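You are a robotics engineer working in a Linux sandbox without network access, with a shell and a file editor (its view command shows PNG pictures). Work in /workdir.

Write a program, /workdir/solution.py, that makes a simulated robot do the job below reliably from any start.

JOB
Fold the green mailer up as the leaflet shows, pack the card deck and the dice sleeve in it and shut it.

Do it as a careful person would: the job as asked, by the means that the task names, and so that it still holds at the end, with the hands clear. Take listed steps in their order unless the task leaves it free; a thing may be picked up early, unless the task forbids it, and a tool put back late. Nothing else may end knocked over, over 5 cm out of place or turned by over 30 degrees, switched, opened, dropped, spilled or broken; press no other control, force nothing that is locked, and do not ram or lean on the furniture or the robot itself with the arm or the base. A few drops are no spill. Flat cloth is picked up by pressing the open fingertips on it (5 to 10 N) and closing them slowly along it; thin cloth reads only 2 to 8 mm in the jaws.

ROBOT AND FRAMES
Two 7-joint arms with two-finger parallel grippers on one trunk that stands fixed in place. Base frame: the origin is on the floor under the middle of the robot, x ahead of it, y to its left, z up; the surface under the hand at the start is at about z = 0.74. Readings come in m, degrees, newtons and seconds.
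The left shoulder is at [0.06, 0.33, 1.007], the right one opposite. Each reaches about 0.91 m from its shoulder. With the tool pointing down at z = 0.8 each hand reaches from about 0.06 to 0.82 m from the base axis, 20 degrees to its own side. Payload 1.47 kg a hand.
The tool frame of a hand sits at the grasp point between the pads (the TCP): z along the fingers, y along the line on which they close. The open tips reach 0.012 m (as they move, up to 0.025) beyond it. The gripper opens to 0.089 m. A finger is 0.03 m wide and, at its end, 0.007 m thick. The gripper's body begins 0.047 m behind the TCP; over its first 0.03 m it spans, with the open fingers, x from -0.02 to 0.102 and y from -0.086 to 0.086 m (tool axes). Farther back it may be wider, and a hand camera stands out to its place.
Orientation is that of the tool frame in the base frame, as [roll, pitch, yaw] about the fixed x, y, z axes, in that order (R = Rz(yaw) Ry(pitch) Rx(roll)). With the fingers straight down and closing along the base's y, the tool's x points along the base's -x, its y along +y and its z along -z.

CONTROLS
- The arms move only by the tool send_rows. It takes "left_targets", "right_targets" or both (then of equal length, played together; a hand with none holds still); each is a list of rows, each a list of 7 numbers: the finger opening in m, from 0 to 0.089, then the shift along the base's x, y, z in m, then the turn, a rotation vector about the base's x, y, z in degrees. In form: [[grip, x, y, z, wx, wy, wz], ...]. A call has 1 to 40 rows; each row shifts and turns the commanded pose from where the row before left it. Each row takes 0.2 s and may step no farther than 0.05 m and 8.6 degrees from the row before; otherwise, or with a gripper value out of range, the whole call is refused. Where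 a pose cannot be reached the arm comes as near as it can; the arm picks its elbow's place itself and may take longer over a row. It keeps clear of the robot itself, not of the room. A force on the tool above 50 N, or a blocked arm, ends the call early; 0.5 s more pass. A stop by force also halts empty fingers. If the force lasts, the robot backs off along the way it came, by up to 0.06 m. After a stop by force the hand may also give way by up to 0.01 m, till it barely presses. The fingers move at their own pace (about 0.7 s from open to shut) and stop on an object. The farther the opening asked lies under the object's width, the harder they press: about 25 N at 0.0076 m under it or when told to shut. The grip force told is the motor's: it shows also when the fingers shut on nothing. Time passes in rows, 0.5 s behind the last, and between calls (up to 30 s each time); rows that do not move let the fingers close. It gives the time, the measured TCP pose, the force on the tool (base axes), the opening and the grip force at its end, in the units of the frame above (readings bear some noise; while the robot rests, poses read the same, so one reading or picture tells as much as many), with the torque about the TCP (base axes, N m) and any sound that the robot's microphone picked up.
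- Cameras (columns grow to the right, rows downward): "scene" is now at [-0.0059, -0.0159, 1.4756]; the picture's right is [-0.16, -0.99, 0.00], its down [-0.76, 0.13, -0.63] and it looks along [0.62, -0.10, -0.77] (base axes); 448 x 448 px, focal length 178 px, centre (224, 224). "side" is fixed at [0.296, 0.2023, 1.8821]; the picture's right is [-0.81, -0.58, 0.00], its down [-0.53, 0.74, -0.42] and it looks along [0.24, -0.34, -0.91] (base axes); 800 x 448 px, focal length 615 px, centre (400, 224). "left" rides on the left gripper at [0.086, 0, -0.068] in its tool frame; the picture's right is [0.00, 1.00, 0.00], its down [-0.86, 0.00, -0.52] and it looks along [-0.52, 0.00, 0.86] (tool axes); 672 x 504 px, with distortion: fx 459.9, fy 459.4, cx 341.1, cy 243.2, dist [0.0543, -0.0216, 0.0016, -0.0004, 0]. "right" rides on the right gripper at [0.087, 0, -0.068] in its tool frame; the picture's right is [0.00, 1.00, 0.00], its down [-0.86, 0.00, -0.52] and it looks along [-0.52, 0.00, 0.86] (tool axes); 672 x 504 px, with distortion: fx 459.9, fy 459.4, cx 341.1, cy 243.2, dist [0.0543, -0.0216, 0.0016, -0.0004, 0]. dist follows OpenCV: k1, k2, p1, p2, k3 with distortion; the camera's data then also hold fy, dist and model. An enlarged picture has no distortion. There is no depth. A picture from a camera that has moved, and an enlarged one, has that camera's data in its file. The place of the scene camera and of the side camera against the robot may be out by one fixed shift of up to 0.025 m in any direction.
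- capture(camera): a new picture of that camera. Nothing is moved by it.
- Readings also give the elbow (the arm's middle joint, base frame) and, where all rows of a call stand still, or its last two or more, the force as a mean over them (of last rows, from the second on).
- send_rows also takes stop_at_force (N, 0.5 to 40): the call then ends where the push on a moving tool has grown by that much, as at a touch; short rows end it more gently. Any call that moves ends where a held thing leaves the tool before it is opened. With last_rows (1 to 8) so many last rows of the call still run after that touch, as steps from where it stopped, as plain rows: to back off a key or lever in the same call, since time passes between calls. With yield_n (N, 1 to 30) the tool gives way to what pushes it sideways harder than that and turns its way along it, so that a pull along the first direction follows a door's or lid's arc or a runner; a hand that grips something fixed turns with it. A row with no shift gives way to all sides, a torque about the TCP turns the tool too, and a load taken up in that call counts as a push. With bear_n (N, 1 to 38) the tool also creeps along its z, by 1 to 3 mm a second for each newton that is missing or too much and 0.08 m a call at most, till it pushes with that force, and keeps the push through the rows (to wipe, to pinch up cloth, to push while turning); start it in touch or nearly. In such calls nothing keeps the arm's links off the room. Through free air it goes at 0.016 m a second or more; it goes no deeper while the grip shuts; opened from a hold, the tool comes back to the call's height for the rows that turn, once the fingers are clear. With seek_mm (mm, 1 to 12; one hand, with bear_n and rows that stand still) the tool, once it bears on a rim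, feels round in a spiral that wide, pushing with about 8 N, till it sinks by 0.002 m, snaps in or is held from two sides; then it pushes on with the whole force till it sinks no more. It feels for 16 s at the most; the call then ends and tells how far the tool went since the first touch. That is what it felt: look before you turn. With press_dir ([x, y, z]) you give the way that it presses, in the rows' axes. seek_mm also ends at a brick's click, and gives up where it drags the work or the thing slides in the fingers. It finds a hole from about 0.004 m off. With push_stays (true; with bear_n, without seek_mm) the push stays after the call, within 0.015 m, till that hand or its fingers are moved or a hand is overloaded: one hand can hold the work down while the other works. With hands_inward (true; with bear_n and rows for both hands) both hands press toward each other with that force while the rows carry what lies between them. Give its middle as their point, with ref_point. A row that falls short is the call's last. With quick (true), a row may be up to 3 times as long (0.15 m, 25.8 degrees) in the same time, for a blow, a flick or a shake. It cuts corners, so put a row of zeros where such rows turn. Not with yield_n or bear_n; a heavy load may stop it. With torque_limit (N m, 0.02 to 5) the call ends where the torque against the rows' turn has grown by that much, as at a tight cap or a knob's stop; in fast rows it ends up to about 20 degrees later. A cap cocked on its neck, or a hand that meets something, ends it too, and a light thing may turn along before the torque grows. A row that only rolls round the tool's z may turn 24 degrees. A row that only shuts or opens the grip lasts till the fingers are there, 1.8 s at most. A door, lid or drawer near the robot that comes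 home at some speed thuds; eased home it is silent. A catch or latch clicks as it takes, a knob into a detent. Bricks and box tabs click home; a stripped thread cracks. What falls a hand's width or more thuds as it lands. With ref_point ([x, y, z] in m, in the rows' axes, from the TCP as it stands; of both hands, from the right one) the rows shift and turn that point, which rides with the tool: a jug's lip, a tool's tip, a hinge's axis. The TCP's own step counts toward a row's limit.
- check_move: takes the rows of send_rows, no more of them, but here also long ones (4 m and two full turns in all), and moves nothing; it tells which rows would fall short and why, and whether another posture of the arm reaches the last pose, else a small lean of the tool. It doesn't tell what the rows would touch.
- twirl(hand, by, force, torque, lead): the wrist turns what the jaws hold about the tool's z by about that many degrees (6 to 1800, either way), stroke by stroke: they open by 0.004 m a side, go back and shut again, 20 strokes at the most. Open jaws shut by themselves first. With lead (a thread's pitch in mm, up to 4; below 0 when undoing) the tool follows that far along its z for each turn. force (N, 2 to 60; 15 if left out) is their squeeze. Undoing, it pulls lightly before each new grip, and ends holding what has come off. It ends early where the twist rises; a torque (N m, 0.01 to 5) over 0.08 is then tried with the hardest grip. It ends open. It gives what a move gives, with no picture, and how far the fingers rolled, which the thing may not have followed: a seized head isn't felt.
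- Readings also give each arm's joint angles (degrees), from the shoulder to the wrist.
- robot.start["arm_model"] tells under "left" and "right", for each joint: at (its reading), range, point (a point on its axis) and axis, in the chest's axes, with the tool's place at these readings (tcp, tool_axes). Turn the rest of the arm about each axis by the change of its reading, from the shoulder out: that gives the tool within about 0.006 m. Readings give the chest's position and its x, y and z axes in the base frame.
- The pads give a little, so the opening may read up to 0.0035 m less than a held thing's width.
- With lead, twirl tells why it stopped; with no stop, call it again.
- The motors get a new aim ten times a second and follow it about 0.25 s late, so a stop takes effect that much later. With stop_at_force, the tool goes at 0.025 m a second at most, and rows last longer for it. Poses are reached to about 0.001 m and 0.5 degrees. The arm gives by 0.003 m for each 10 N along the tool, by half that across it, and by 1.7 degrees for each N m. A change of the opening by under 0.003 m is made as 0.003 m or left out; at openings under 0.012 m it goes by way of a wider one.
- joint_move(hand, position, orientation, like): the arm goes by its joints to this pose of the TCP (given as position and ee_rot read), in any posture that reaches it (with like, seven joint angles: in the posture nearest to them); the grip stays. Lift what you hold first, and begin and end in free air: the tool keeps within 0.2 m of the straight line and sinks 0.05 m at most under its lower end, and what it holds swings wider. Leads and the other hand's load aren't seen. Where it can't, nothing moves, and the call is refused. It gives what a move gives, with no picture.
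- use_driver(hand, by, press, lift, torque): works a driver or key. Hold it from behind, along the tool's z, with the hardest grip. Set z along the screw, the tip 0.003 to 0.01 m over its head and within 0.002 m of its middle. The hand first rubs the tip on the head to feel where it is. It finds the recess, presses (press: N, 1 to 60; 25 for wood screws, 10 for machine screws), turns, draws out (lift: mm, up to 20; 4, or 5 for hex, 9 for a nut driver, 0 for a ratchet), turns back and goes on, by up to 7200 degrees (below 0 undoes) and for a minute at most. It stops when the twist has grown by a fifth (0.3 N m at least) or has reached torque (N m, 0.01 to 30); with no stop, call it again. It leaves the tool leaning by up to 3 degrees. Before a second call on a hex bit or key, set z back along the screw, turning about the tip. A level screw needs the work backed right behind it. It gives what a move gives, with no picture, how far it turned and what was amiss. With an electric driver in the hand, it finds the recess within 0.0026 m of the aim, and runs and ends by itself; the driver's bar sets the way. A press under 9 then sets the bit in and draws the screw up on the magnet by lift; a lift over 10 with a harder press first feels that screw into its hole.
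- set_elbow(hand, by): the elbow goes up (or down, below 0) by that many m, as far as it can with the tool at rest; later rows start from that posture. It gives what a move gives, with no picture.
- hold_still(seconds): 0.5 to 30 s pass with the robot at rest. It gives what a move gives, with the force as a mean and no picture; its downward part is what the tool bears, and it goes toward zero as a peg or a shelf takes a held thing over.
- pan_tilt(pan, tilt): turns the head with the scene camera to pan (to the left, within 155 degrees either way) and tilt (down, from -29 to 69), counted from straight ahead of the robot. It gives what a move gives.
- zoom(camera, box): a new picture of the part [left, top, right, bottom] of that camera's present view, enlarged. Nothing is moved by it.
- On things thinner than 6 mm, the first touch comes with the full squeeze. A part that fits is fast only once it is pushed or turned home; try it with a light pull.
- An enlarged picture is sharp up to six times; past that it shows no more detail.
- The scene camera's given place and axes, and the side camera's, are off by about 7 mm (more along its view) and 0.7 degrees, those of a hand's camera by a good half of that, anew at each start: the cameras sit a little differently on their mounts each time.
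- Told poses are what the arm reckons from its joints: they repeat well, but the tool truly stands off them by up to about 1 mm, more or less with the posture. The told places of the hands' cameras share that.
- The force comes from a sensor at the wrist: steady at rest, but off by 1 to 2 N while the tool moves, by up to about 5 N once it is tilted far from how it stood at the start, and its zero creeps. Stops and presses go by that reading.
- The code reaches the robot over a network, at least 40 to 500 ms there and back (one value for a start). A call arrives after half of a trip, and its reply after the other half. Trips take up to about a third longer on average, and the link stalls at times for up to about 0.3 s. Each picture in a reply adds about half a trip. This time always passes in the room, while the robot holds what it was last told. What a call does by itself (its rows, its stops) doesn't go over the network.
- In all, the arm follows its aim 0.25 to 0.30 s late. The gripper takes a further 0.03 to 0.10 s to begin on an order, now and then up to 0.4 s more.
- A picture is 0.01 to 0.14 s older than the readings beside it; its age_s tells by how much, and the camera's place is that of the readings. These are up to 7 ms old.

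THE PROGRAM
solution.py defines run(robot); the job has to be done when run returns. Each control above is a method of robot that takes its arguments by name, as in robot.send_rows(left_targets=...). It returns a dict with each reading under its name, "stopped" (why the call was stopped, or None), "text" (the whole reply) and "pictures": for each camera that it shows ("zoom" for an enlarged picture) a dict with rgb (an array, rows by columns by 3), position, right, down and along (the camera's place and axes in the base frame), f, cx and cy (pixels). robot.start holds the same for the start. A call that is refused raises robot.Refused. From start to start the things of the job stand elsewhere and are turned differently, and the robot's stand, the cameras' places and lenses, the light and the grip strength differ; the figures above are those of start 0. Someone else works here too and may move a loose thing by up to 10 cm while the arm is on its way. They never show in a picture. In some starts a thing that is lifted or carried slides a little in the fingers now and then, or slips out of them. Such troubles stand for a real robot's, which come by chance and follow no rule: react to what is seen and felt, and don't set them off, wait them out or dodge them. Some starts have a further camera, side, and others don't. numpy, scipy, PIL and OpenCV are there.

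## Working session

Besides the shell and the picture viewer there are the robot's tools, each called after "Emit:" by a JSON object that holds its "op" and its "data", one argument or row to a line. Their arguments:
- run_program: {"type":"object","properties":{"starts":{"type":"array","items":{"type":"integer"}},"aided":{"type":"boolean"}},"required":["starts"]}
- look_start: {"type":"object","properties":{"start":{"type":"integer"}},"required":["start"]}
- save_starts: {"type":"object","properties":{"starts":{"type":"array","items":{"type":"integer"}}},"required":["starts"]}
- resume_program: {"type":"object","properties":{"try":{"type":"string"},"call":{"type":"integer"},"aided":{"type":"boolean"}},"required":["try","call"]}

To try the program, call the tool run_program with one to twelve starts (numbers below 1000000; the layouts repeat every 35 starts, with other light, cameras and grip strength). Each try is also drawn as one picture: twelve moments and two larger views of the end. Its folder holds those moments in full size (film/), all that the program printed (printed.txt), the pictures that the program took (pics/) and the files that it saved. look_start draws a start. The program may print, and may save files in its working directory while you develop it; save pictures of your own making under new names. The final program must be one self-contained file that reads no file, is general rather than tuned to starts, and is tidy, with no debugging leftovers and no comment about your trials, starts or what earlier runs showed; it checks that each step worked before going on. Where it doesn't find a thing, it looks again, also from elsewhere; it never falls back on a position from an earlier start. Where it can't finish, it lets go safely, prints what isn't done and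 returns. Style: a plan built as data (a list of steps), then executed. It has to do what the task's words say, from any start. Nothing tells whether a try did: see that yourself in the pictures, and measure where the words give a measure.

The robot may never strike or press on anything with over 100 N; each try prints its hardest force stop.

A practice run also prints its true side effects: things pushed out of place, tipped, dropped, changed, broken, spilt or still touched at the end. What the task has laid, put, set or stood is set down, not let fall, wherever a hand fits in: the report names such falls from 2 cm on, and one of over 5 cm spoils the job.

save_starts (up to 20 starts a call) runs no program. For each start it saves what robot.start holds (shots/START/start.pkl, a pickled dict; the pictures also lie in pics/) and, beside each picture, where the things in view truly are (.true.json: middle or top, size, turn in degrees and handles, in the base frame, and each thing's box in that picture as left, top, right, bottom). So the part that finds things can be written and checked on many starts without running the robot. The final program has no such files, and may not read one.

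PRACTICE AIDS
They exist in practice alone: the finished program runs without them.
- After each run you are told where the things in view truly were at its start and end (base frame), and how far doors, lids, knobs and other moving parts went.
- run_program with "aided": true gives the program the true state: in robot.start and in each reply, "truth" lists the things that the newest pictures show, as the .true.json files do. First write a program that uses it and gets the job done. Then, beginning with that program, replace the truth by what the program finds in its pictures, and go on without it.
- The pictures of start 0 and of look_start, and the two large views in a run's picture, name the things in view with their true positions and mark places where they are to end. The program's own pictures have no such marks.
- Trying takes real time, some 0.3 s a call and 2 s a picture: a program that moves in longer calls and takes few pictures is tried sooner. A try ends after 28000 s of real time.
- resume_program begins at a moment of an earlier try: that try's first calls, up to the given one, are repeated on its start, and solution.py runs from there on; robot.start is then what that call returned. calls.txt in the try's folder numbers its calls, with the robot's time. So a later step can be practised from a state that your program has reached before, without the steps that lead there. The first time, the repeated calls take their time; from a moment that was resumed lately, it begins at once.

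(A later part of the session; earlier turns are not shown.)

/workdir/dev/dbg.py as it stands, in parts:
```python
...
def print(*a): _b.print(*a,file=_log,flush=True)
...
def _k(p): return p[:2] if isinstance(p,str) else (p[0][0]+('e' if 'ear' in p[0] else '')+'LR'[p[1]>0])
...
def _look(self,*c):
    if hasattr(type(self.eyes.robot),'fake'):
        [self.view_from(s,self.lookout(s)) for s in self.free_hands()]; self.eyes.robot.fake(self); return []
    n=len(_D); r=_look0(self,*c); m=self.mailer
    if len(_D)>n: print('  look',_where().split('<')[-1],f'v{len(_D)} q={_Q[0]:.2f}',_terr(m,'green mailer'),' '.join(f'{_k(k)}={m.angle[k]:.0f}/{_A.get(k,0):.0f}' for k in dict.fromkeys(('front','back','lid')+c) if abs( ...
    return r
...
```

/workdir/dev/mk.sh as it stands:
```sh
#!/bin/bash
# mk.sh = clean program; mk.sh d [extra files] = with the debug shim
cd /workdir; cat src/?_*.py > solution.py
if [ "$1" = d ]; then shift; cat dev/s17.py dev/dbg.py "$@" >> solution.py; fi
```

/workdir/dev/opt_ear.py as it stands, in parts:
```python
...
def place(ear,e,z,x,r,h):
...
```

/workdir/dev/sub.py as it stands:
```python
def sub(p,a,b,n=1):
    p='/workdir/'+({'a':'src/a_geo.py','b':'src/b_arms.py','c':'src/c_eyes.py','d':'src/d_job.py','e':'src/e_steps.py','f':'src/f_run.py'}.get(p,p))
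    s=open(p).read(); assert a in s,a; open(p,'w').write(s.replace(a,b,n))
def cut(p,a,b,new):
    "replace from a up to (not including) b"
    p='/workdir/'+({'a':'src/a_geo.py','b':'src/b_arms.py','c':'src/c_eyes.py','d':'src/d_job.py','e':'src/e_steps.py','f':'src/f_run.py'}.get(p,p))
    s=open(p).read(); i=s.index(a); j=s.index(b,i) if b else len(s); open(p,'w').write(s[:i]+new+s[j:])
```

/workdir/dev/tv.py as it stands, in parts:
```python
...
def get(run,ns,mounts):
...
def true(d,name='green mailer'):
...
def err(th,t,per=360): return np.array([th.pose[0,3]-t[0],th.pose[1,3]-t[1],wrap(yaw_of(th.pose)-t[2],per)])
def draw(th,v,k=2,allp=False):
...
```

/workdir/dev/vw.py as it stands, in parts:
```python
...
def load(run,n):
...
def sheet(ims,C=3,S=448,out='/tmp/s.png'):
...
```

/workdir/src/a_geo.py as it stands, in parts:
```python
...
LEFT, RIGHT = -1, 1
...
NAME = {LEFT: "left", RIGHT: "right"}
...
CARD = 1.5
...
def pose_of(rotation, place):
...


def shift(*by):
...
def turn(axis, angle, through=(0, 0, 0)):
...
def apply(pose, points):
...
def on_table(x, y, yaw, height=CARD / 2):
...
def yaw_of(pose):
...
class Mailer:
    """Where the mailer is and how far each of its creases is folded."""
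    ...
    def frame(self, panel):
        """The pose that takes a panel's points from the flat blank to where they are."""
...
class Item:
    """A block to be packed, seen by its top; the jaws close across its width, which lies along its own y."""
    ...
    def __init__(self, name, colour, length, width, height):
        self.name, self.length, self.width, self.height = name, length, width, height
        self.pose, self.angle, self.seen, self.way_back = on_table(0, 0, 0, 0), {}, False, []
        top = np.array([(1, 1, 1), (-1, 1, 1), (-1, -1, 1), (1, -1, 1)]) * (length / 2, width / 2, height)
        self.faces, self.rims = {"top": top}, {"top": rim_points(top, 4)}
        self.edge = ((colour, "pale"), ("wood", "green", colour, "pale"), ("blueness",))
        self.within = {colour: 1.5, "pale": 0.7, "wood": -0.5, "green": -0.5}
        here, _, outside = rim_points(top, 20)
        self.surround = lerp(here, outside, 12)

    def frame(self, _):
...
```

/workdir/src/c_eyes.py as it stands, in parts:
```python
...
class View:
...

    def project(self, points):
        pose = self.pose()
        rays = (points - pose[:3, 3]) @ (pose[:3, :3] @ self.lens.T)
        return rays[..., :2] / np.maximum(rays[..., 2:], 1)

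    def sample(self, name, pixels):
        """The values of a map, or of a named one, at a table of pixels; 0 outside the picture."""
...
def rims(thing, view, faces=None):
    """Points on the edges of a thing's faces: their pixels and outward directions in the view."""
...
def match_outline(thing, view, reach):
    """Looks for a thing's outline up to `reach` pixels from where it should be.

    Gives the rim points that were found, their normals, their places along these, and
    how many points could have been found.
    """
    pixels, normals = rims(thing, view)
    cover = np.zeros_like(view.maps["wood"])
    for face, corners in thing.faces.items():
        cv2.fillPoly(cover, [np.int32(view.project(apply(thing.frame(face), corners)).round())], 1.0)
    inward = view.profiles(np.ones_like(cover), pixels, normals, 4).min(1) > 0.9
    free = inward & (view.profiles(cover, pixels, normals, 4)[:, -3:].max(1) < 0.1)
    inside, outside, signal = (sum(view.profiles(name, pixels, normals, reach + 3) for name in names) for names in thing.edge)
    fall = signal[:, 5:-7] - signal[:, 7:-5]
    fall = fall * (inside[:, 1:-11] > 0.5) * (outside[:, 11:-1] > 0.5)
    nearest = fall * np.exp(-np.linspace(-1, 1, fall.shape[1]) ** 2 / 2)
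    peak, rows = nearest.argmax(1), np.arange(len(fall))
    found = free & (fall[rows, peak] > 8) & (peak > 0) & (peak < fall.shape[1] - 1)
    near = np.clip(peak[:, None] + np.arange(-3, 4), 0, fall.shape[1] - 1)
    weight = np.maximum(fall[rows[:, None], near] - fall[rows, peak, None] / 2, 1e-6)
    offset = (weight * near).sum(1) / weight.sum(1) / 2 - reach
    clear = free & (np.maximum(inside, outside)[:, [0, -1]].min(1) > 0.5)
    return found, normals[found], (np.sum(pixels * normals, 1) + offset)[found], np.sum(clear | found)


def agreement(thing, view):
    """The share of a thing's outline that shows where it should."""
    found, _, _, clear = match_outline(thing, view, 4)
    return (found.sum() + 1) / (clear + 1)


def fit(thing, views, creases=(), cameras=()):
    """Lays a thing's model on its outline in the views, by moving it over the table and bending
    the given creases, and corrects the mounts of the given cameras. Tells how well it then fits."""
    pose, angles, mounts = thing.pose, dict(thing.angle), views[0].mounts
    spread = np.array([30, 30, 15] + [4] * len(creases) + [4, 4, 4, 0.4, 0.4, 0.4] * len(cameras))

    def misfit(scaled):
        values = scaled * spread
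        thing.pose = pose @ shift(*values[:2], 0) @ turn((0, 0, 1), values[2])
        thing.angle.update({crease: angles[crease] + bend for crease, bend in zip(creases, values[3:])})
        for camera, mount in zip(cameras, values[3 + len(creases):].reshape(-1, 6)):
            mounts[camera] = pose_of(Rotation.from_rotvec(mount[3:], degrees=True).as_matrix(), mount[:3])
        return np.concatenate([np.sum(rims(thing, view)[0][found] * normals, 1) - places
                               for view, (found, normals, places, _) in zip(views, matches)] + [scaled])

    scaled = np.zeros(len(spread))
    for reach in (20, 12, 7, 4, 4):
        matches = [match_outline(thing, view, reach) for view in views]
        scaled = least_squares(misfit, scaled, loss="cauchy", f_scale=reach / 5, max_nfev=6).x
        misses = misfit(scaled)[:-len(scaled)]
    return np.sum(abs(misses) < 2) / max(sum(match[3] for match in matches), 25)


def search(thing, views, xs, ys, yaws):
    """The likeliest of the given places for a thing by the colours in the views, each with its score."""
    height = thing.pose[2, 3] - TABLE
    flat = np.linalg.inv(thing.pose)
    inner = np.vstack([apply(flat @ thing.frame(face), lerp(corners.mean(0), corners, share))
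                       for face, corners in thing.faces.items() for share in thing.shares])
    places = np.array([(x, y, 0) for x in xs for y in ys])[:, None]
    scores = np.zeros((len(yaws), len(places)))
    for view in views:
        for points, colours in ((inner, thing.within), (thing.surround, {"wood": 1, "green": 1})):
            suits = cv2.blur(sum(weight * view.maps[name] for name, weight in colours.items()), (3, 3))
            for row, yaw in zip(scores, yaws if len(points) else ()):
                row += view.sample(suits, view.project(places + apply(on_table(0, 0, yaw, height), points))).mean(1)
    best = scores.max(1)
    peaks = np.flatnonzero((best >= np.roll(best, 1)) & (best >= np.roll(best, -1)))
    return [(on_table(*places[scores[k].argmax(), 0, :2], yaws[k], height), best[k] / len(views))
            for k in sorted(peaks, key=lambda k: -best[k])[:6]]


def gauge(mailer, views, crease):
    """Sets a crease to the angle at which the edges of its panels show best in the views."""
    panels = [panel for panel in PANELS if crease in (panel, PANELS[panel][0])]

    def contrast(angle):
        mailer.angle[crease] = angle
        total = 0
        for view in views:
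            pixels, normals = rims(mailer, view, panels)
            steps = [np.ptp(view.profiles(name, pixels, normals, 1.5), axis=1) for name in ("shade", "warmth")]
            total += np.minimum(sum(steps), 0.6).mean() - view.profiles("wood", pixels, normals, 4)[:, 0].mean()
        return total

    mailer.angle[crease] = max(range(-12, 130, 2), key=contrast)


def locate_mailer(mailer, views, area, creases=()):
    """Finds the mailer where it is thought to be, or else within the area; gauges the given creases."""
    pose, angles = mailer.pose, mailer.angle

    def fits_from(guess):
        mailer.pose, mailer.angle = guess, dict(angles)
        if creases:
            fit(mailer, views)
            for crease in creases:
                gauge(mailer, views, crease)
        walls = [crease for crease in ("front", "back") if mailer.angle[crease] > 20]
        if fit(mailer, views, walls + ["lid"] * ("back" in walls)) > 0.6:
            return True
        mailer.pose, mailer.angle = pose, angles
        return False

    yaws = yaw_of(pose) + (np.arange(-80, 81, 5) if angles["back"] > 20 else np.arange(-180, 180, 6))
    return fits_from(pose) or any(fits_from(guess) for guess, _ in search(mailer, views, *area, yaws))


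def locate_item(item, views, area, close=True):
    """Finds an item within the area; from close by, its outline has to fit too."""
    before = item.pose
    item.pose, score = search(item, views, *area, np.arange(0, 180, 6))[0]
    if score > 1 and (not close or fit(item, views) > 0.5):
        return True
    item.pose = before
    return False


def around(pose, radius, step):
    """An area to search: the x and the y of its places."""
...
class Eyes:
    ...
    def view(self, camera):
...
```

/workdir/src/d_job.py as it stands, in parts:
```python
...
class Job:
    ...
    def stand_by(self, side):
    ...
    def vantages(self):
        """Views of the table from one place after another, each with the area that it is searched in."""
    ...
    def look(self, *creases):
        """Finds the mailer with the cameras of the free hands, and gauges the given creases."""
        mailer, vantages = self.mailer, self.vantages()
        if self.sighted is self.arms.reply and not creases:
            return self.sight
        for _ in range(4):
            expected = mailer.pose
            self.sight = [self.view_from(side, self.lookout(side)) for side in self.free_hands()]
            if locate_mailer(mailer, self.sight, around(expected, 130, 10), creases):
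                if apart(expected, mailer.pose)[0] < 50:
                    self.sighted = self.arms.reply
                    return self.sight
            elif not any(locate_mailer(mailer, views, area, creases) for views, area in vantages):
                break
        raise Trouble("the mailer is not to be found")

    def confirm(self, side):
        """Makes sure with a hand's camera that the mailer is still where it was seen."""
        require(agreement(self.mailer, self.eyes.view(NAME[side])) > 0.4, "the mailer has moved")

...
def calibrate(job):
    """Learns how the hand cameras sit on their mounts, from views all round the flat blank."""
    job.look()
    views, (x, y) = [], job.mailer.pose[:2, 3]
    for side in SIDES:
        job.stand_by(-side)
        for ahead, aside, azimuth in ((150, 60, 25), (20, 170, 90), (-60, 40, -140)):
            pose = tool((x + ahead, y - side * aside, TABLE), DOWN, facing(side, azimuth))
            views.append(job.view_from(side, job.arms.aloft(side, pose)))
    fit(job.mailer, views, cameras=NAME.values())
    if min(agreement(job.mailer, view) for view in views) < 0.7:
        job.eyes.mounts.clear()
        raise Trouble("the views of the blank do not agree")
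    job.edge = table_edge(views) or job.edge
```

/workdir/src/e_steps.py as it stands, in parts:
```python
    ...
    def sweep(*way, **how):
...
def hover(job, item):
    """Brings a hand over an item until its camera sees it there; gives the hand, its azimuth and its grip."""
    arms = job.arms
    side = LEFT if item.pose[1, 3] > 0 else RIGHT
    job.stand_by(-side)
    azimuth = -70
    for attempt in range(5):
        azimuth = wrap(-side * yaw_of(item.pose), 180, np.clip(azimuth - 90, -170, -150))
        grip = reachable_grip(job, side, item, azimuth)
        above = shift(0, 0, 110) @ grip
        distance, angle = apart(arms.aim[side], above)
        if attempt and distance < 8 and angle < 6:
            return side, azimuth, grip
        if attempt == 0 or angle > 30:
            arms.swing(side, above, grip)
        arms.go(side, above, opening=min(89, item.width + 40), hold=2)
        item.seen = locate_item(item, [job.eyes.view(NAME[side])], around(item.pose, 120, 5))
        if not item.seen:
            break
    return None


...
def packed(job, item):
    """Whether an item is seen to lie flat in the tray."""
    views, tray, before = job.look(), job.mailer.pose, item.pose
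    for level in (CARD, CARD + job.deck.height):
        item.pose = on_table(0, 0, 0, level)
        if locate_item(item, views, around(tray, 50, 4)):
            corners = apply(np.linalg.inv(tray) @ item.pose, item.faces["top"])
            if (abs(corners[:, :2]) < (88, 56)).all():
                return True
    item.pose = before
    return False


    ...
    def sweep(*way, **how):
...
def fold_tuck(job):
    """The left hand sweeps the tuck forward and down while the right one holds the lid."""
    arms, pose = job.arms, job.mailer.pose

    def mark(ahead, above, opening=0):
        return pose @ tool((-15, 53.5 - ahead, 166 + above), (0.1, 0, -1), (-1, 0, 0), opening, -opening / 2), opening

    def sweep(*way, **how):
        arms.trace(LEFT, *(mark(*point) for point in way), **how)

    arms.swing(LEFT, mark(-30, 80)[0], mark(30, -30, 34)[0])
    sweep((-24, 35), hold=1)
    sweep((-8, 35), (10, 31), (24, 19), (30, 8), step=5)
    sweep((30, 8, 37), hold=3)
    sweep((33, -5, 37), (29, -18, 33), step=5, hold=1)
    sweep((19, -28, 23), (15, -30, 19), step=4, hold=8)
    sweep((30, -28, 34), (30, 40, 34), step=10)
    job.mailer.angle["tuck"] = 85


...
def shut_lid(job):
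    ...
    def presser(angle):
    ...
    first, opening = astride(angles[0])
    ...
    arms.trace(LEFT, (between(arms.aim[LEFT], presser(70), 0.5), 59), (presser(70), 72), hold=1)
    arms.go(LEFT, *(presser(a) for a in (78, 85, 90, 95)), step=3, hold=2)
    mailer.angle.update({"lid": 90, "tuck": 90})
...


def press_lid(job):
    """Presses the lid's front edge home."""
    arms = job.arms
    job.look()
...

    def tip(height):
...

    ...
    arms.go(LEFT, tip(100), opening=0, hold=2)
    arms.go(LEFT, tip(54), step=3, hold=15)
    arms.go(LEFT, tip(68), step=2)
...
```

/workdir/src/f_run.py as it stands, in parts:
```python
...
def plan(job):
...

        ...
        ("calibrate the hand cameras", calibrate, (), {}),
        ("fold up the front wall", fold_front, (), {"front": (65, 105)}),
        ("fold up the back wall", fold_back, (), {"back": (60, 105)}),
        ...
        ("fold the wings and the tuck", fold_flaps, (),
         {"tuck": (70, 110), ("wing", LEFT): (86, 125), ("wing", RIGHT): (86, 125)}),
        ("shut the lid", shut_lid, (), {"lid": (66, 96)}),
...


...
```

View /tmp/s.png

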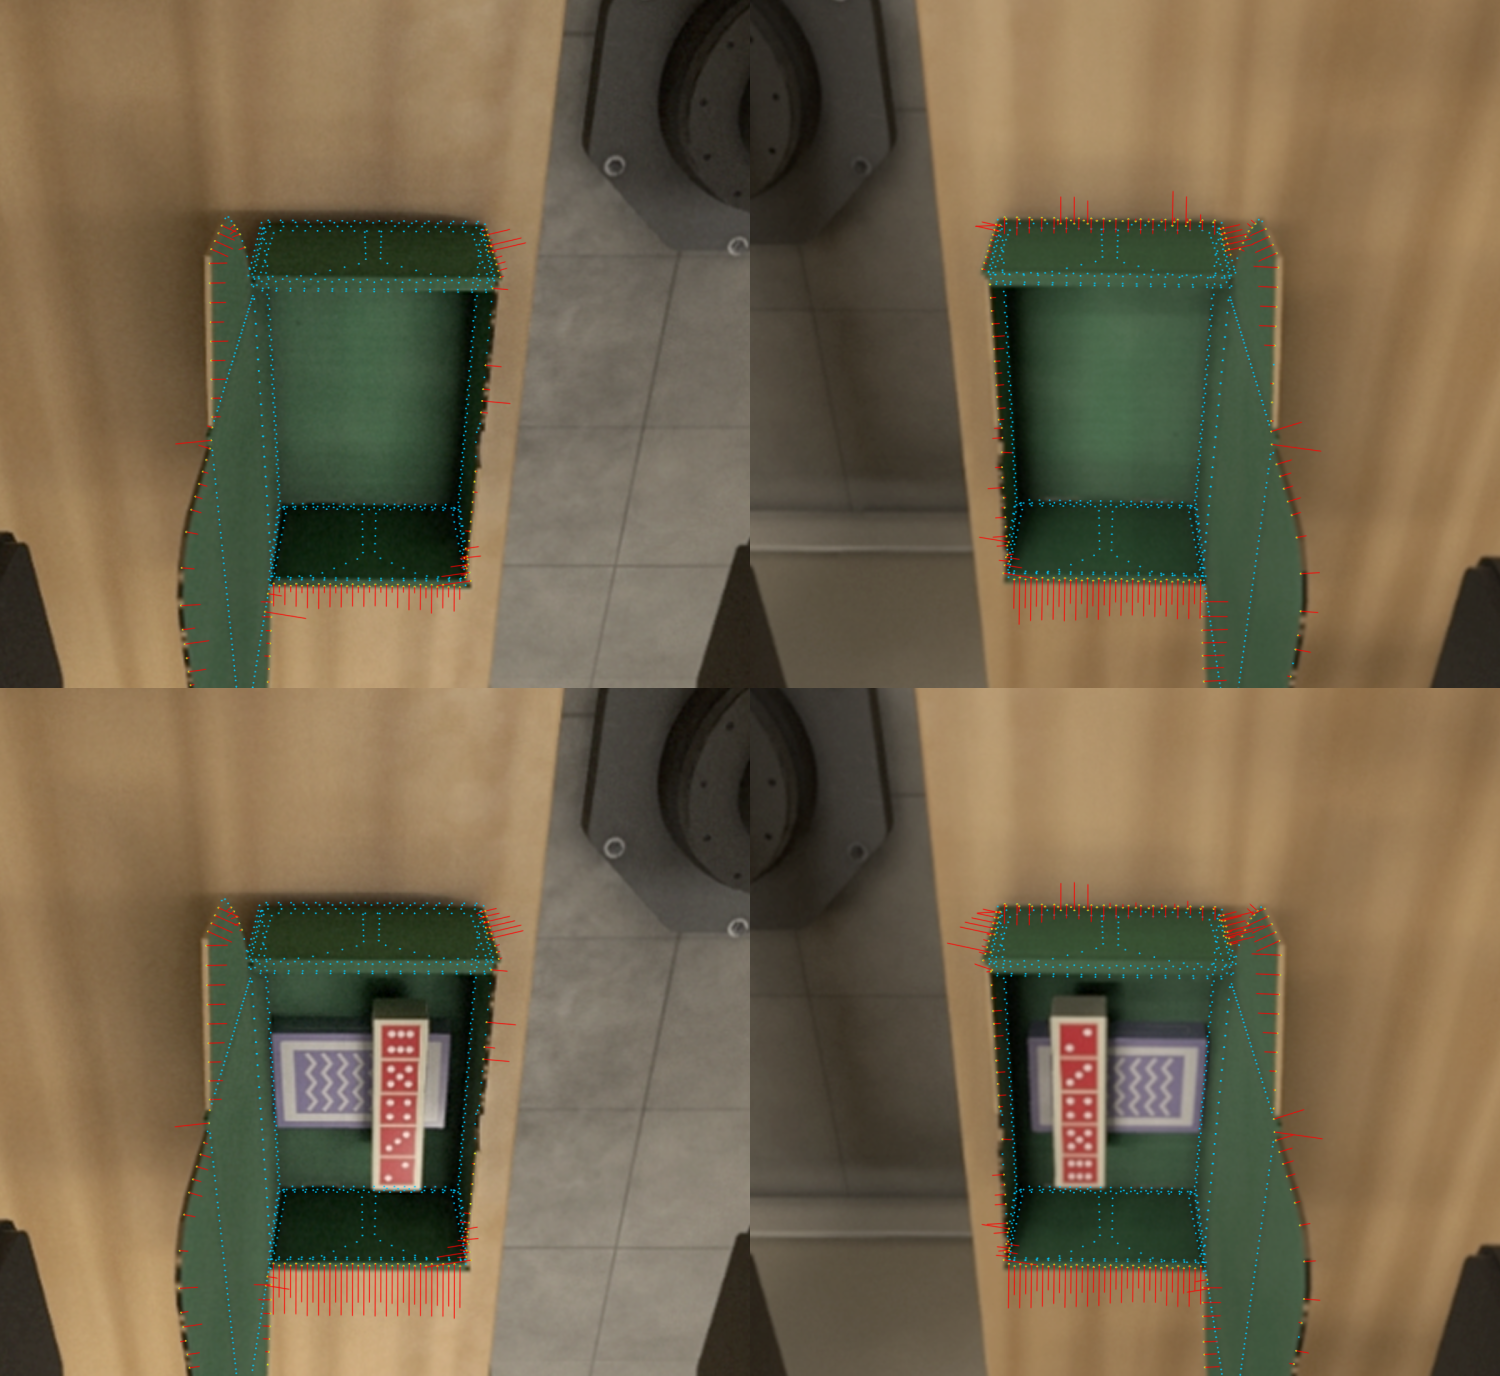

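```bash
cd /workdir && ls -la --time-style=full-iso runs/042_start11 | awk '{print $7,$9}' | sed -n '2,7p'; ls -la --time-style=full-iso runs/042_start3 | awk '{print $7,$9}' | sed -n '2,9p'; cat runs/042_start3/calls.txt | tail -3; ls runs/042_start3/pics | wc -l; du -sh runs; df -h /workdir | tail -1
python3 - <<'E'
import pickle,numpy as np
for n in (1,20,40,78):
    print(n,pickle.load(open(f'/workdir/runs/042_start3/view{n:03d}.pkl','rb'))['t'])
import json,glob
d=pickle.load(open(f'/workdir/runs/042_start3/view{64:03d}.pkl','rb'))
for t in d['truth']:
    if 'lid' in t['name'] or 'tuck' in t['name'] or t['name']=='green mailer': print(t)
E
```

```text
08:55:57.111635045 .
08:50:32.003623163 ..
00:00:00.000000000 calls.txt
08:55:56.923635038 film
00:00:00.000000000 film.png
08:55:49.779634777 log.txt
09:15:58.443678953 .
08:50:32.003623163 ..
00:00:00.000000000 calls.txt
09:15:58.375678950 film
00:00:00.000000000 film.png
09:15:35.555678116 log.txt
09:15:31.346232418 pics
08:50:32.323623174 printed.txt
529 1078.2 s capture
530 1080.8 s send_rows
531 1083.2 s send_rows
164
408M	runs
/dev/vda        252G  1.9G   80G   3% /
1 13.7
20 182.2
40 436.2
78 1077.9
{'name': 'green mailer', 'centre': [0.509, 0.006, 0.741], 'size': [0.181, 0.107, 0.002], 'yaw': -89.0, 'tilt': 0, 'foot_top_z': [0.74, 0.742]}
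{'name': 'green mailer left lid wing', 'centre': [0.507, 0.085, 0.778], 'handles': [[0.498, 0.081, 0.755]], 'moves': 'turns', 'axis': [-1.0, -0.02, -0.04], 'pivot': [0.508, 0.089, 0.801], 'now': 98.8, 'shut_open': [90.0, 0.0]}
{'name': 'green mailer right lid wing', 'centre': [0.51, -0.071, 0.778], 'handles': [[0.5, -0.066, 0.756]], 'moves': 'turns', 'axis': [1.0, 0.02, 0.04], 'pivot': [0.511, -0.076, 0.801], 'now': 103.2, 'shut_open': [90.0, 0.0]}
```

```bash
cd /workdir && dev/py - <<'E'
from sub import *
sub('c','''    def project(self, points):''','''    def slack(self):
        """By how many pixels a thing may show away from where it is."""
        return 2.5 if self.camera in self.mounts else 2.5 + 0.01 * self.lens[0, 0]

    def project(self, points):''')
sub('c','''    for reach in (20, 12, 7, 4, 4):
''','''    slack = 2.5 if cameras else views[0].slack()
    for reach in np.maximum((20, 12, 7, 4, 4), round(1.5 * slack)):
''')
sub('c','abs(misses) < 2)','abs(misses) < slack)')
sub('c','''    found, _, _, clear = match_outline(thing, view, 4)''','''    found, _, _, clear = match_outline(thing, view, round(1.5 * view.slack()))''')
E
dev/mk.sh; cat > /tmp/t3.py <<'E'
from tv import *
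rng=np.random.default_rng(0)
for run,ns in [('042_start11',[2,3])]+[('042_start3',ns) for ns in ([2,3],[22,23],[30,31],[33],[34,35],[37,38],[40],[41,42],[44],[45,46],[48],[49,50],[52],[53,54],[57,58],[59],[60,61],[63,64])]:
    D,V=get(run,ns,{}); V[0].mounts.update(D[0]['mounts']); t=true(D[-1]); A=dict(D[-1]['angle']); A.update(D[-1]['known'])
    m=Mailer(on_table(*t),A); walls=[c for c in('front','back') if A[c]>20]; walls+=['lid']*('back' in walls)
    q=fit(m,V,walls); o=f"{ns} q={q:.2f} {err(m,t)} ag={[round(agreement(m,v),2) for v in V]}"
    W=[];G=[]
    for k in range(6):
        a=rng.uniform(0,6.28); r=rng.uniform(25,90)
        m=Mailer(on_table(t[0]+r*np.cos(a),t[1]+r*np.sin(a),t[2]+rng.uniform(-25,25)*(k%2)),A); G.append(max(agreement(m,v) for v in V)); q=fit(m,V,walls)
        if abs(err(m,t)).max()>6: W.append(q)
    for a in range(4):
        m=Mailer(on_table(t[0]+15*np.cos(a*1.57),t[1]+15*np.sin(a*1.57),t[2]),A); G.append(max(agreement(m,v) for v in V))
    print(o,'wrong q',np.round(max(W or [0]),2),'wrong ag',np.round(max(G[:6]),2),np.round(G[6:],2))
E
dev/py /tmp/t3.py
```

```text
[2, 3] q=0.66 [4.78 1.81 0.28] ag=[np.float64(0.98), np.float64(0.37)] wrong q 0.61 wrong ag 0.5 [0.83 0.7  0.93 0.69]
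[2, 3] q=0.83 [-4.99  3.66  0.61] ag=[np.float64(0.87), np.float64(0.95)] wrong q 0.12 wrong ag 0.1 [0.51 0.75 0.71 0.83]
[22, 23] q=0.87 [-3.87  3.52  0.03] ag=[np.float64(0.89), np.float64(0.98)] wrong q 0.23 wrong ag 0.23 [0.35 0.78 0.88 0.77]
[30, 31] q=0.97 [-0.3   0.49  0.27] ag=[np.float64(0.97), np.float64(0.98)] wrong q 0.14 wrong ag 0.06 [0.26 0.44 0.31 0.39]
[33] q=0.97 [-0.43  1.72 -0.03] ag=[np.float64(0.97)] wrong q 0.16 wrong ag 0.1 [0.26 0.45 0.29 0.43]
[34, 35] q=0.97 [ 0.43  0.35 -0.12] ag=[np.float64(0.97), np.float64(0.98)] wrong q 0.2 wrong ag 0.16 [0.16 0.58 0.15 0.52]
[37, 38] q=0.92 [0.59 0.77 0.21] ag=[np.float64(0.87), np.float64(0.99)] wrong q 0.09 wrong ag 0.08 [0.16 0.49 0.15 0.42]
[40] q=0.94 [0.19 0.24 0.47] ag=[np.float64(0.95)] wrong q 0.22 wrong ag 0.04 [0.14 0.43 0.12 0.4 ]
[41, 42] q=0.93 [0.43 0.79 0.34] ag=[np.float64(0.96), np.float64(0.91)] wrong q 0.11 wrong ag 0.1 [0.13 0.46 0.12 0.46]
[44] q=0.86 [0.21 0.6  0.15] ag=[np.float64(0.86)] wrong q 0.39 wrong ag 0.04 [0.01 0.09 0.01 0.19]
[45, 46] q=0.82 [0.78 0.21 0.03] ag=[np.float64(0.96), np.float64(0.68)] wrong q 0.26 wrong ag 0.16 [0.2  0.65 0.23 0.53]
[48] q=0.92 [1.   0.19 0.36] ag=[np.float64(0.93)] wrong q 0.55 wrong ag 0.34 [0.14 0.16 0.02 0.26]
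[49, 50] q=0.79 [ 1.16  0.46 -0.35] ag=[np.float64(0.65), np.float64(0.93)] wrong q 0.28 wrong ag 0.12 [0.32 0.41 0.37 0.35]
[52] q=0.50 [ 1.41  1.15 -0.69] ag=[np.float64(0.55)] wrong q 0.46 wrong ag 0.02 [0.16 0.37 0.2  0.3 ]
[53, 54] q=0.82 [ 0.51  0.09 -0.33] ag=[np.float64(0.95), np.float64(0.68)] wrong q 0.32 wrong ag 0.11 [0.32 0.4  0.36 0.37]
[57, 58] q=0.79 [ 0.28 -0.03  0.67] ag=[np.float64(0.68), np.float64(0.91)] wrong q 0.33 wrong ag 0.18 [0.35 0.32 0.36 0.34]
[59] q=0.57 [0.33 0.97 0.46] ag=[np.float64(0.59)] wrong q 0.17 wrong ag 0.01 [0.17 0.26 0.19 0.23]
[60, 61] q=0.74 [ 0.66 -0.12  0.4 ] ag=[np.float64(0.96), np.float64(0.54)] wrong q 0.11 wrong ag 0.35 [0.21 0.44 0.23 0.44]
[63, 64] q=0.88 [ 0.3   0.17 -0.09] ag=[np.float64(0.99), np.float64(0.79)] wrong q 0.75 wrong ag 0.2 [0.33 0.5  0.43 0.49]
```

```bash
cd /workdir && cat > /tmp/t4.py <<'E'
from tv import *
ims=[]
for n in (52,59):
    D,V=get('042_start3',[n],{}); V[0].mounts.update(D[0]['mounts']); t=true(D[-1]); A=dict(D[-1]['angle']); A.update(D[-1]['known']); v=V[0]
    m=Mailer(on_table(*t),A); px,nn=rims(m,v); c=px.mean(0).astype(int); sl=np.s_[max(0,c[1]-150)*3:(c[1]+150)*3,(c[0]-120)*3:(c[0]+120)*3]
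    mk=np.uint8(np.dstack([v.maps['wood'],v.maps['green'],0*v.maps['wood']])*200)
    ims+=[draw(m,v,3,False)[sl],cv2.resize(mk,None,fx=3,fy=3,interpolation=0)[sl]]
vw.sheet(ims,4,400)
E
dev/py /tmp/t4.py
```

```text
(no output)
```

View /tmp/s.png

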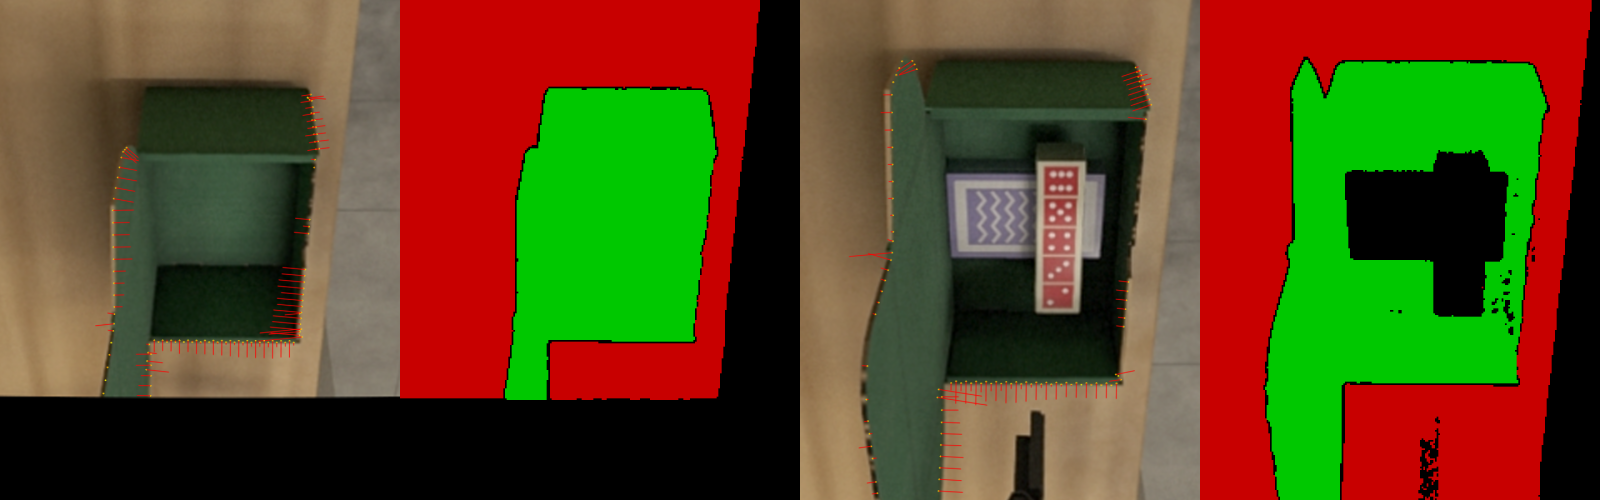

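```bash
cd /workdir && dev/py - <<'E'
from sub import *
cut('c','    def slack(self):','    def project(self','')
sub('c','''    found, _, _, clear = match_outline(thing, view, round(1.5 * view.slack()))''','''    found, _, _, clear = match_outline(thing, view, 4)''')
cut('c','def fit(','def search(','''def fit(thing, views, creases=(), learn=False):
    """Lays a thing's model on its outline in the views, by moving it over the table and bending
    the given creases, and tells how well it then fits. Mounts that are not known yet give way too."""
    pose, angles, mounts = thing.pose, dict(thing.angle), views[0].mounts
    cameras = sorted({view.camera for view in views} - set(mounts)) if len(views) > 1 else []
    spread = np.array([30, 30, 15] + [4] * len(creases) + [4, 4, 4, 0.4, 0.4, 0.4] * len(cameras))

    def misfit(scaled):
        values = scaled * spread
        thing.pose = pose @ shift(*values[:2], 0) @ turn((0, 0, 1), values[2])
        thing.angle.update({crease: angles[crease] + bend for crease, bend in zip(creases, values[3:])})
        for camera, mount in zip(cameras, values[3 + len(creases):].reshape(-1, 6)):
            mounts[camera] = pose_of(Rotation.from_rotvec(mount[3:], degrees=True).as_matrix(), mount[:3])
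        return np.concatenate([np.sum(rims(thing, view)[0][found] * normals, 1) - places
                               for view, (found, normals, places, _) in zip(views, matches)] + [scaled])

    scaled = np.zeros(len(spread))
    for reach in (20, 12, 7, 4, 4):
        matches = [match_outline(thing, view, reach) for view in views]
        scaled = least_squares(misfit, scaled, loss="cauchy", f_scale=reach / 5, max_nfev=6).x
        misses = misfit(scaled)[:-len(scaled)]
    for camera in () if learn else cameras:
        del mounts[camera]
    return np.sum(abs(misses) < 2.5) / max(sum(match[3] for match in matches), 25)


''')
sub('d','fit(job.mailer, views, cameras=NAME.values())','fit(job.mailer, views, learn=True)')
sub('c','''    fall = fall * (inside[:, 1:-11] > 0.5) * (outside[:, 11:-1] > 0.5)''','''    fall = fall * (inside[:, :-12] > 0.5) * (outside[:, 12:] > 0.5)''')
sub('c','fall[rows, peak] > 8','fall[rows, peak] > 3')
E
dev/mk.sh; sed -i 's/round(agreement(m,v),2)/round(float(agreement(m,v)),2)/' /tmp/t3.py; time dev/py /tmp/t3.py
```

```text
[2, 3] q=0.99 [-2.91  3.79  0.11] ag=[0.23, 0.24] wrong q 0.16 wrong ag 0.21 [0.28 0.38 0.55 0.31]
[2, 3] q=0.99 [-1.1  -0.8   0.36] ag=[0.99, 0.61] wrong q 0.16 wrong ag 0.08 [0.1  0.21 0.27 0.14]
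[22, 23] q=0.99 [-0.21 -1.03 -0.08] ag=[0.97, 0.56] wrong q 0.18 wrong ag 0.11 [0.21 0.38 0.36 0.47]
[30, 31] q=0.99 [-0.28  0.5   0.27] ag=[1.0, 1.0] wrong q 0.14 wrong ag 0.07 [0.27 0.46 0.33 0.4 ]
[33] q=1.00 [-0.4   1.73 -0.03] ag=[1.0] wrong q 0.15 wrong ag 0.11 [0.28 0.48 0.3  0.45]
[34, 35] q=0.98 [ 0.45  0.4  -0.12] ag=[0.98, 0.98] wrong q 0.21 wrong ag 0.18 [0.17 0.58 0.16 0.53]
[37, 38] q=0.98 [0.6  0.76 0.21] ag=[0.96, 1.0] wrong q 0.41 wrong ag 0.1 [0.17 0.5  0.16 0.47]
[40] q=0.99 [0.19 0.21 0.46] ag=[0.99] wrong q 0.25 wrong ag 0.04 [0.14 0.49 0.13 0.43]
[41, 42] q=0.99 [0.44 0.81 0.35] ag=[0.98, 0.99] wrong q 0.13 wrong ag 0.11 [0.15 0.5  0.13 0.47]
[44] q=0.98 [0.17 0.6  0.16] ag=[0.99] wrong q 0.45 wrong ag 0.1 [0.1  0.12 0.02 0.23]
[45, 46] q=0.96 [0.71 0.54 0.  ] ag=[0.97, 0.96] wrong q 0.29 wrong ag 0.17 [0.23 0.68 0.3  0.54]
[48] q=1.00 [1.16 0.08 0.42] ag=[1.0] wrong q 0.58 wrong ag 0.35 [0.21 0.22 0.02 0.31]
[49, 50] q=0.95 [ 1.05  0.68 -0.36] ag=[0.96, 0.96] wrong q 0.36 wrong ag 0.14 [0.36 0.44 0.4  0.39]
[52] q=0.96 [ 1.23  1.14 -0.56] ag=[0.99] wrong q 0.52 wrong ag 0.06 [0.33 0.61 0.42 0.48]
[53, 54] q=0.96 [ 0.34  0.38 -0.34] ag=[0.96, 0.96] wrong q 0.27 wrong ag 0.11 [0.36 0.41 0.38 0.38]
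[57, 58] q=0.95 [0.11 0.32 0.63] ag=[0.96, 0.97] wrong q 0.57 wrong ag 0.27 [0.37 0.39 0.39 0.38]
[59] q=0.94 [0.2  0.91 0.49] ag=[0.96] wrong q 0.44 wrong ag 0.02 [0.33 0.39 0.38 0.37]
[60, 61] q=0.99 [0.59 0.41 0.36] ag=[1.0, 0.98] wrong q 0.19 wrong ag 0.38 [0.23 0.5  0.25 0.51]
[63, 64] q=0.99 [ 0.1   0.55 -0.12] ag=[1.0, 1.0] wrong q 0.53 wrong ag 0.22 [0.34 0.52 0.46 0.49]
real	1m4.352s
user	1m4.393s
sys	0m0.167s
```

```bash
cd /workdir && cat > /tmp/t5.py <<'E'
from tv import *
grid=np.array([[(u,v,-.75) for u in range(-75,76,2)] for v in range(122,214,2)],float)
for run,ns in [('042_start3',ns) for ns in ([60,61],[63,64],[65,66],[67,68],[69,70],[77,78])]:
    D,V=get(run,ns,{}); V[0].mounts.update(D[0]['mounts']); t=true(D[-1]); A=dict(D[-1]['angle']); A.update(D[-1]['known']); tl=A['lid']
    m=Mailer(on_table(*t),A); A0=dict(A)
    m.angle['lid']=90 if tl>45 else 0; q=fit(m,V,['front','back','lid']); l0=m.angle['lid']; R={}
    for a in np.arange(0,98,1.):
        m.angle['lid']=a; p=apply(m.frame('lid'),grid); R[a]=np.corrcoef([v.sample('shade',v.project(p)).ravel() for v in V])[0,1]
    b=max(R,key=R.get); print(ns,'true',tl,'fit',round(l0,1),round(q,2),'ncc',b,round(R[b],2),[round(float(R[a]),2) for a in (0,30,60,70,80,84,88,92)])
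E
dev/py /tmp/t5.py
```

```text
[60, 61] true -0.4 fit -0.2 0.99 ncc 97.0 0.37 [-0.26, -0.21, -0.11, -0.06, 0.15, 0.26, 0.3, 0.32]
[63, 64] true 91.1 fit 82.2 1.0 ncc 90.0 0.97 [-0.06, 0.15, 0.07, 0.2, 0.1, 0.3, 0.79, 0.79]
[65, 66] true 83.8 fit 82.6 1.0 ncc 83.0 0.97 [-0.26, 0.23, 0.28, 0.1, 0.64, 0.93, 0.41, 0.07]
[67, 68] true 83.8 fit 82.8 0.99 ncc 83.0 0.97 [-0.25, 0.24, 0.27, 0.12, 0.63, 0.93, 0.4, 0.07]
[69, 70] true 91.2 fit 82.3 0.99 ncc 90.0 0.97 [-0.23, 0.18, 0.09, 0.19, 0.1, 0.29, 0.78, 0.81]
[77, 78] true 91.2 fit 82.4 0.99 ncc 90.0 0.96 [-0.31, 0.18, 0.09, 0.2, 0.1, 0.33, 0.82, 0.76]
```

```bash
cd /workdir && dev/py - <<'E'
from sub import *
cut('c','def locate_mailer(','def locate_item(','''def gauge_lid(mailer, views):
    """Sets a lid that is nearly shut to the angle at which two views show its print in the same place."""
    grid = np.array([[(u, v, -CARD / 2) for u in range(-75, 76, 2)] for v in range(122, 214, 2)])

    def likeness(angle):
        points = apply(Mailer(mailer.pose, {**mailer.angle, "lid": angle}).frame("lid"), grid)
        return np.corrcoef([view.sample("shade", view.project(points)).ravel() for view in views])[0, 1]

    angle = max(range(50, 98), key=likeness)
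    if likeness(angle) > 0.7:
        mailer.angle["lid"] = angle
    else:
        gauge(mailer, views, "lid", 60)


def locate_mailer(mailer, views, area, creases=()):
    """Finds the mailer where it is thought to be, or else within the area; gauges the given creases."""
    pose, angles = mailer.pose, mailer.angle

    def fits_from(guess):
        mailer.pose, mailer.angle = guess, dict(angles)
        if creases:
            fit(mailer, views)
        for crease in creases:
            if crease == "lid" and len(views) > 1:
                gauge_lid(mailer, views)
            else:
                gauge(mailer, views, crease)
        loose = [crease for crease in ("front", "back") if mailer.angle[crease] > 20]
        if fit(mailer, views, loose + ["lid"] * ("back" in loose and mailer.angle["lid"] < 50)) > 0.72:
            return True
        mailer.pose, mailer.angle = pose, angles
        return False

    yaws = yaw_of(pose) + (np.arange(-80, 81, 5) if angles["back"] > 20 else np.arange(-180, 180, 6))
    return fits_from(pose) or any(fits_from(guess) for guess, _ in search(mailer, views, *area, yaws))


''')
sub('c','def gauge(mailer, views, crease):','def gauge(mailer, views, crease, most=130):')
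sub('c','range(-12, 130, 2)','range(-12, most, 2)')
sub('d','> 0.4, "the mailer has moved"','> 0.7, "the mailer has moved"')
sub('a','''        self.within = {colour: 1.5, "pale": 0.7, "wood": -0.5, "green": -0.5}''','''        self.within = {"wood": -0.5, "green": -0.5, "purple": -1.5, "red": -1.5, "pale": 0.7, colour: 1.5}''')
sub('f','{"front": (65, 105)}','{"front": (60, 110)}')
sub('f','"tuck": (70, 110)','"tuck": (55, 110)')
sub('e','''    sweep((19, -28, 23), (15, -30, 19), step=4, hold=8)
    sweep((30, -28, 34), (30, 40, 34), step=10)
    job.mailer.angle["tuck"] = 85''','''    sweep((24, -23, 28), step=4, hold=4)
    sweep((30, -20, 34), (30, 45, 34), step=10)
    job.mailer.angle["tuck"] = 70''')
sub('e','''(presser(a) for a in (78, 85, 90, 95)), step=3, hold=2)''','''(presser(a) for a in (78, 85, 90, 95)), step=3, hold=50)''')
sub('e','''    arms = job.arms
    job.look()
    job.stand_by(RIGHT)
''','''    arms = job.arms
    if job.mailer.angle["lid"] >= 88:
        return
    job.stand_by(RIGHT)
''')
sub('e','"""Presses the lid\'s front edge home."""','"""Presses the lid\'s front edge home if it has sprung back."""')
sub('e','tip(54), step=3, hold=15)','tip(54), step=3, hold=75)')
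sub('e','for level in (CARD, CARD + job.deck.height):','for level in (CARD, CARD + job.deck.height)[::1 if item is job.deck else -1]:')
E
dev/mk.sh; cat > /tmp/t6.py <<'E'
from tv import *
deck=Item("card deck", "purple", 91, 59, 19); dice=Item("dice sleeve", "red", 104, 26, 22)
for ns in ([49,50],[53,54],[57,58]):
  D,V=get('042_start3',ns,{}); V[0].mounts.update(D[0]['mounts'])
  for it in (deck,dice):
    for lev in (1.5,20.5):
        it.pose=on_table(0,0,0,lev); it.pose,s=search(it,V,*around(D[0]['pose'],50,4),np.arange(0,180,6))[0]; print(ns,it.name,lev,round(s,2),round(fit(it,V),2),err(it,true(D[-1],it.name),180))
for n,it in ((4,deck),(5,deck),(7,dice),(8,dice),(51,deck),(55,dice)):
    D,V=get('042_start3',[n],{}); V[0].mounts.update(D[0]['mounts']); t=true(D[0],it.name)
    it.pose=on_table(0,0,0,0); it.pose,s=search(it,V,*around(on_table(*t),120,5),np.arange(0,180,6))[0]; print(n,it.name,round(s,2),round(fit(it,V),2),err(it,t,180))
E
dev/py /tmp/t6.py
```

```text
[49, 50] card deck 1.5 0.55 0.1 [  13.2  -443.09   56.95]
[49, 50] card deck 20.5 0.56 0.1 [  13.51 -373.38   66.99]
[49, 50] dice sleeve 1.5 0.57 0.06 [ 17.44 401.32  48.31]
[49, 50] dice sleeve 20.5 0.55 0.0 [ 27. 375.  36.]
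[53, 54] card deck 1.5 2.17 1.0 [-0.06  1.31 -0.24]
[53, 54] card deck 20.5 1.78 0.32 [ -0.06   0.23 -21.33]
[53, 54] dice sleeve 1.5 0.92 0.48 [-22.77 393.99  42.84]
[53, 54] dice sleeve 20.5 1.0 0.57 [ -5.68 409.33  41.14]
[57, 58] card deck 1.5 1.58 0.49 [ 16.01 -15.49 -89.37]
[57, 58] card deck 20.5 1.47 0.45 [ -2.85 -11.63  -0.53]
[57, 58] dice sleeve 1.5 1.74 0.71 [-1.27 -3.37 -0.43]
[57, 58] dice sleeve 20.5 1.84 0.85 [-0.05 -0.32 -0.07]
4 card deck 1.85 1.0 [-15.89  19.33   0.1 ]
5 card deck 2.14 0.8 [-1.25  2.07 -1.02]
7 dice sleeve 1.92 1.0 [-7.45 27.45  0.97]
8 dice sleeve 2.23 1.0 [5.31 2.97 0.14]
51 card deck 1.97 0.97 [ 0.58 -0.28  0.27]
55 dice sleeve 2.26 1.0 [1.4  0.27 0.02]
```

```bash
cd /workdir && dev/py - <<'E'
from sub import *
sub('c','''    if score > 1 and (not close or fit(item, views) > 0.5):''','''    if (score > 1.35 and fit(item, views) > 0.55) if close else score > 1:''')
sub('d','''        mailer, vantages = self.mailer, self.vantages()
''','''        mailer, vantages = self.mailer, self.vantages()
        creases = [crease for crease in creases if crease not in self.holds.values()]
''')
sub('dev/dbg.py',"for k in dict.fromkeys(('front','back','lid')+c)","for k in dict.fromkeys(('front','back','lid')+tuple(c))")
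E
cat > /tmp/x1.py <<'E'
_plan1=plan
def plan(job):
    def watch(job):
        for k in range(3):
            job.eyes.robot.hold_still(seconds=10); job.sighted=None; job.look('lid'); print('  watch',{_k(k):v for k,v in _A.items() if k in('lid','tuck','front','back')})
    def repress(job):
        job.mailer.angle['lid']=80; press_lid(job); job.look('lid')
    return _plan1(job)+[('watch',watch,(),{}),('repress',repress,(),{}),('watch',watch,(),{})]
E
dev/mk.sh d /tmp/x1.py; python3 dev/dry.py 330 2>&1 | tail -5; (for i in $(seq 1 40); do sleep 60; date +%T; top -bn1 | sed -n '4p;8,11p' | cut -c1-90; done > /tmp/top.log 2>&1 &)
```

```text
  !! margin -10 [91, -44, -30, 138, -31, 65, -17] swing<fold_front:849
bring<pack:1132 l:J7lim=4
```

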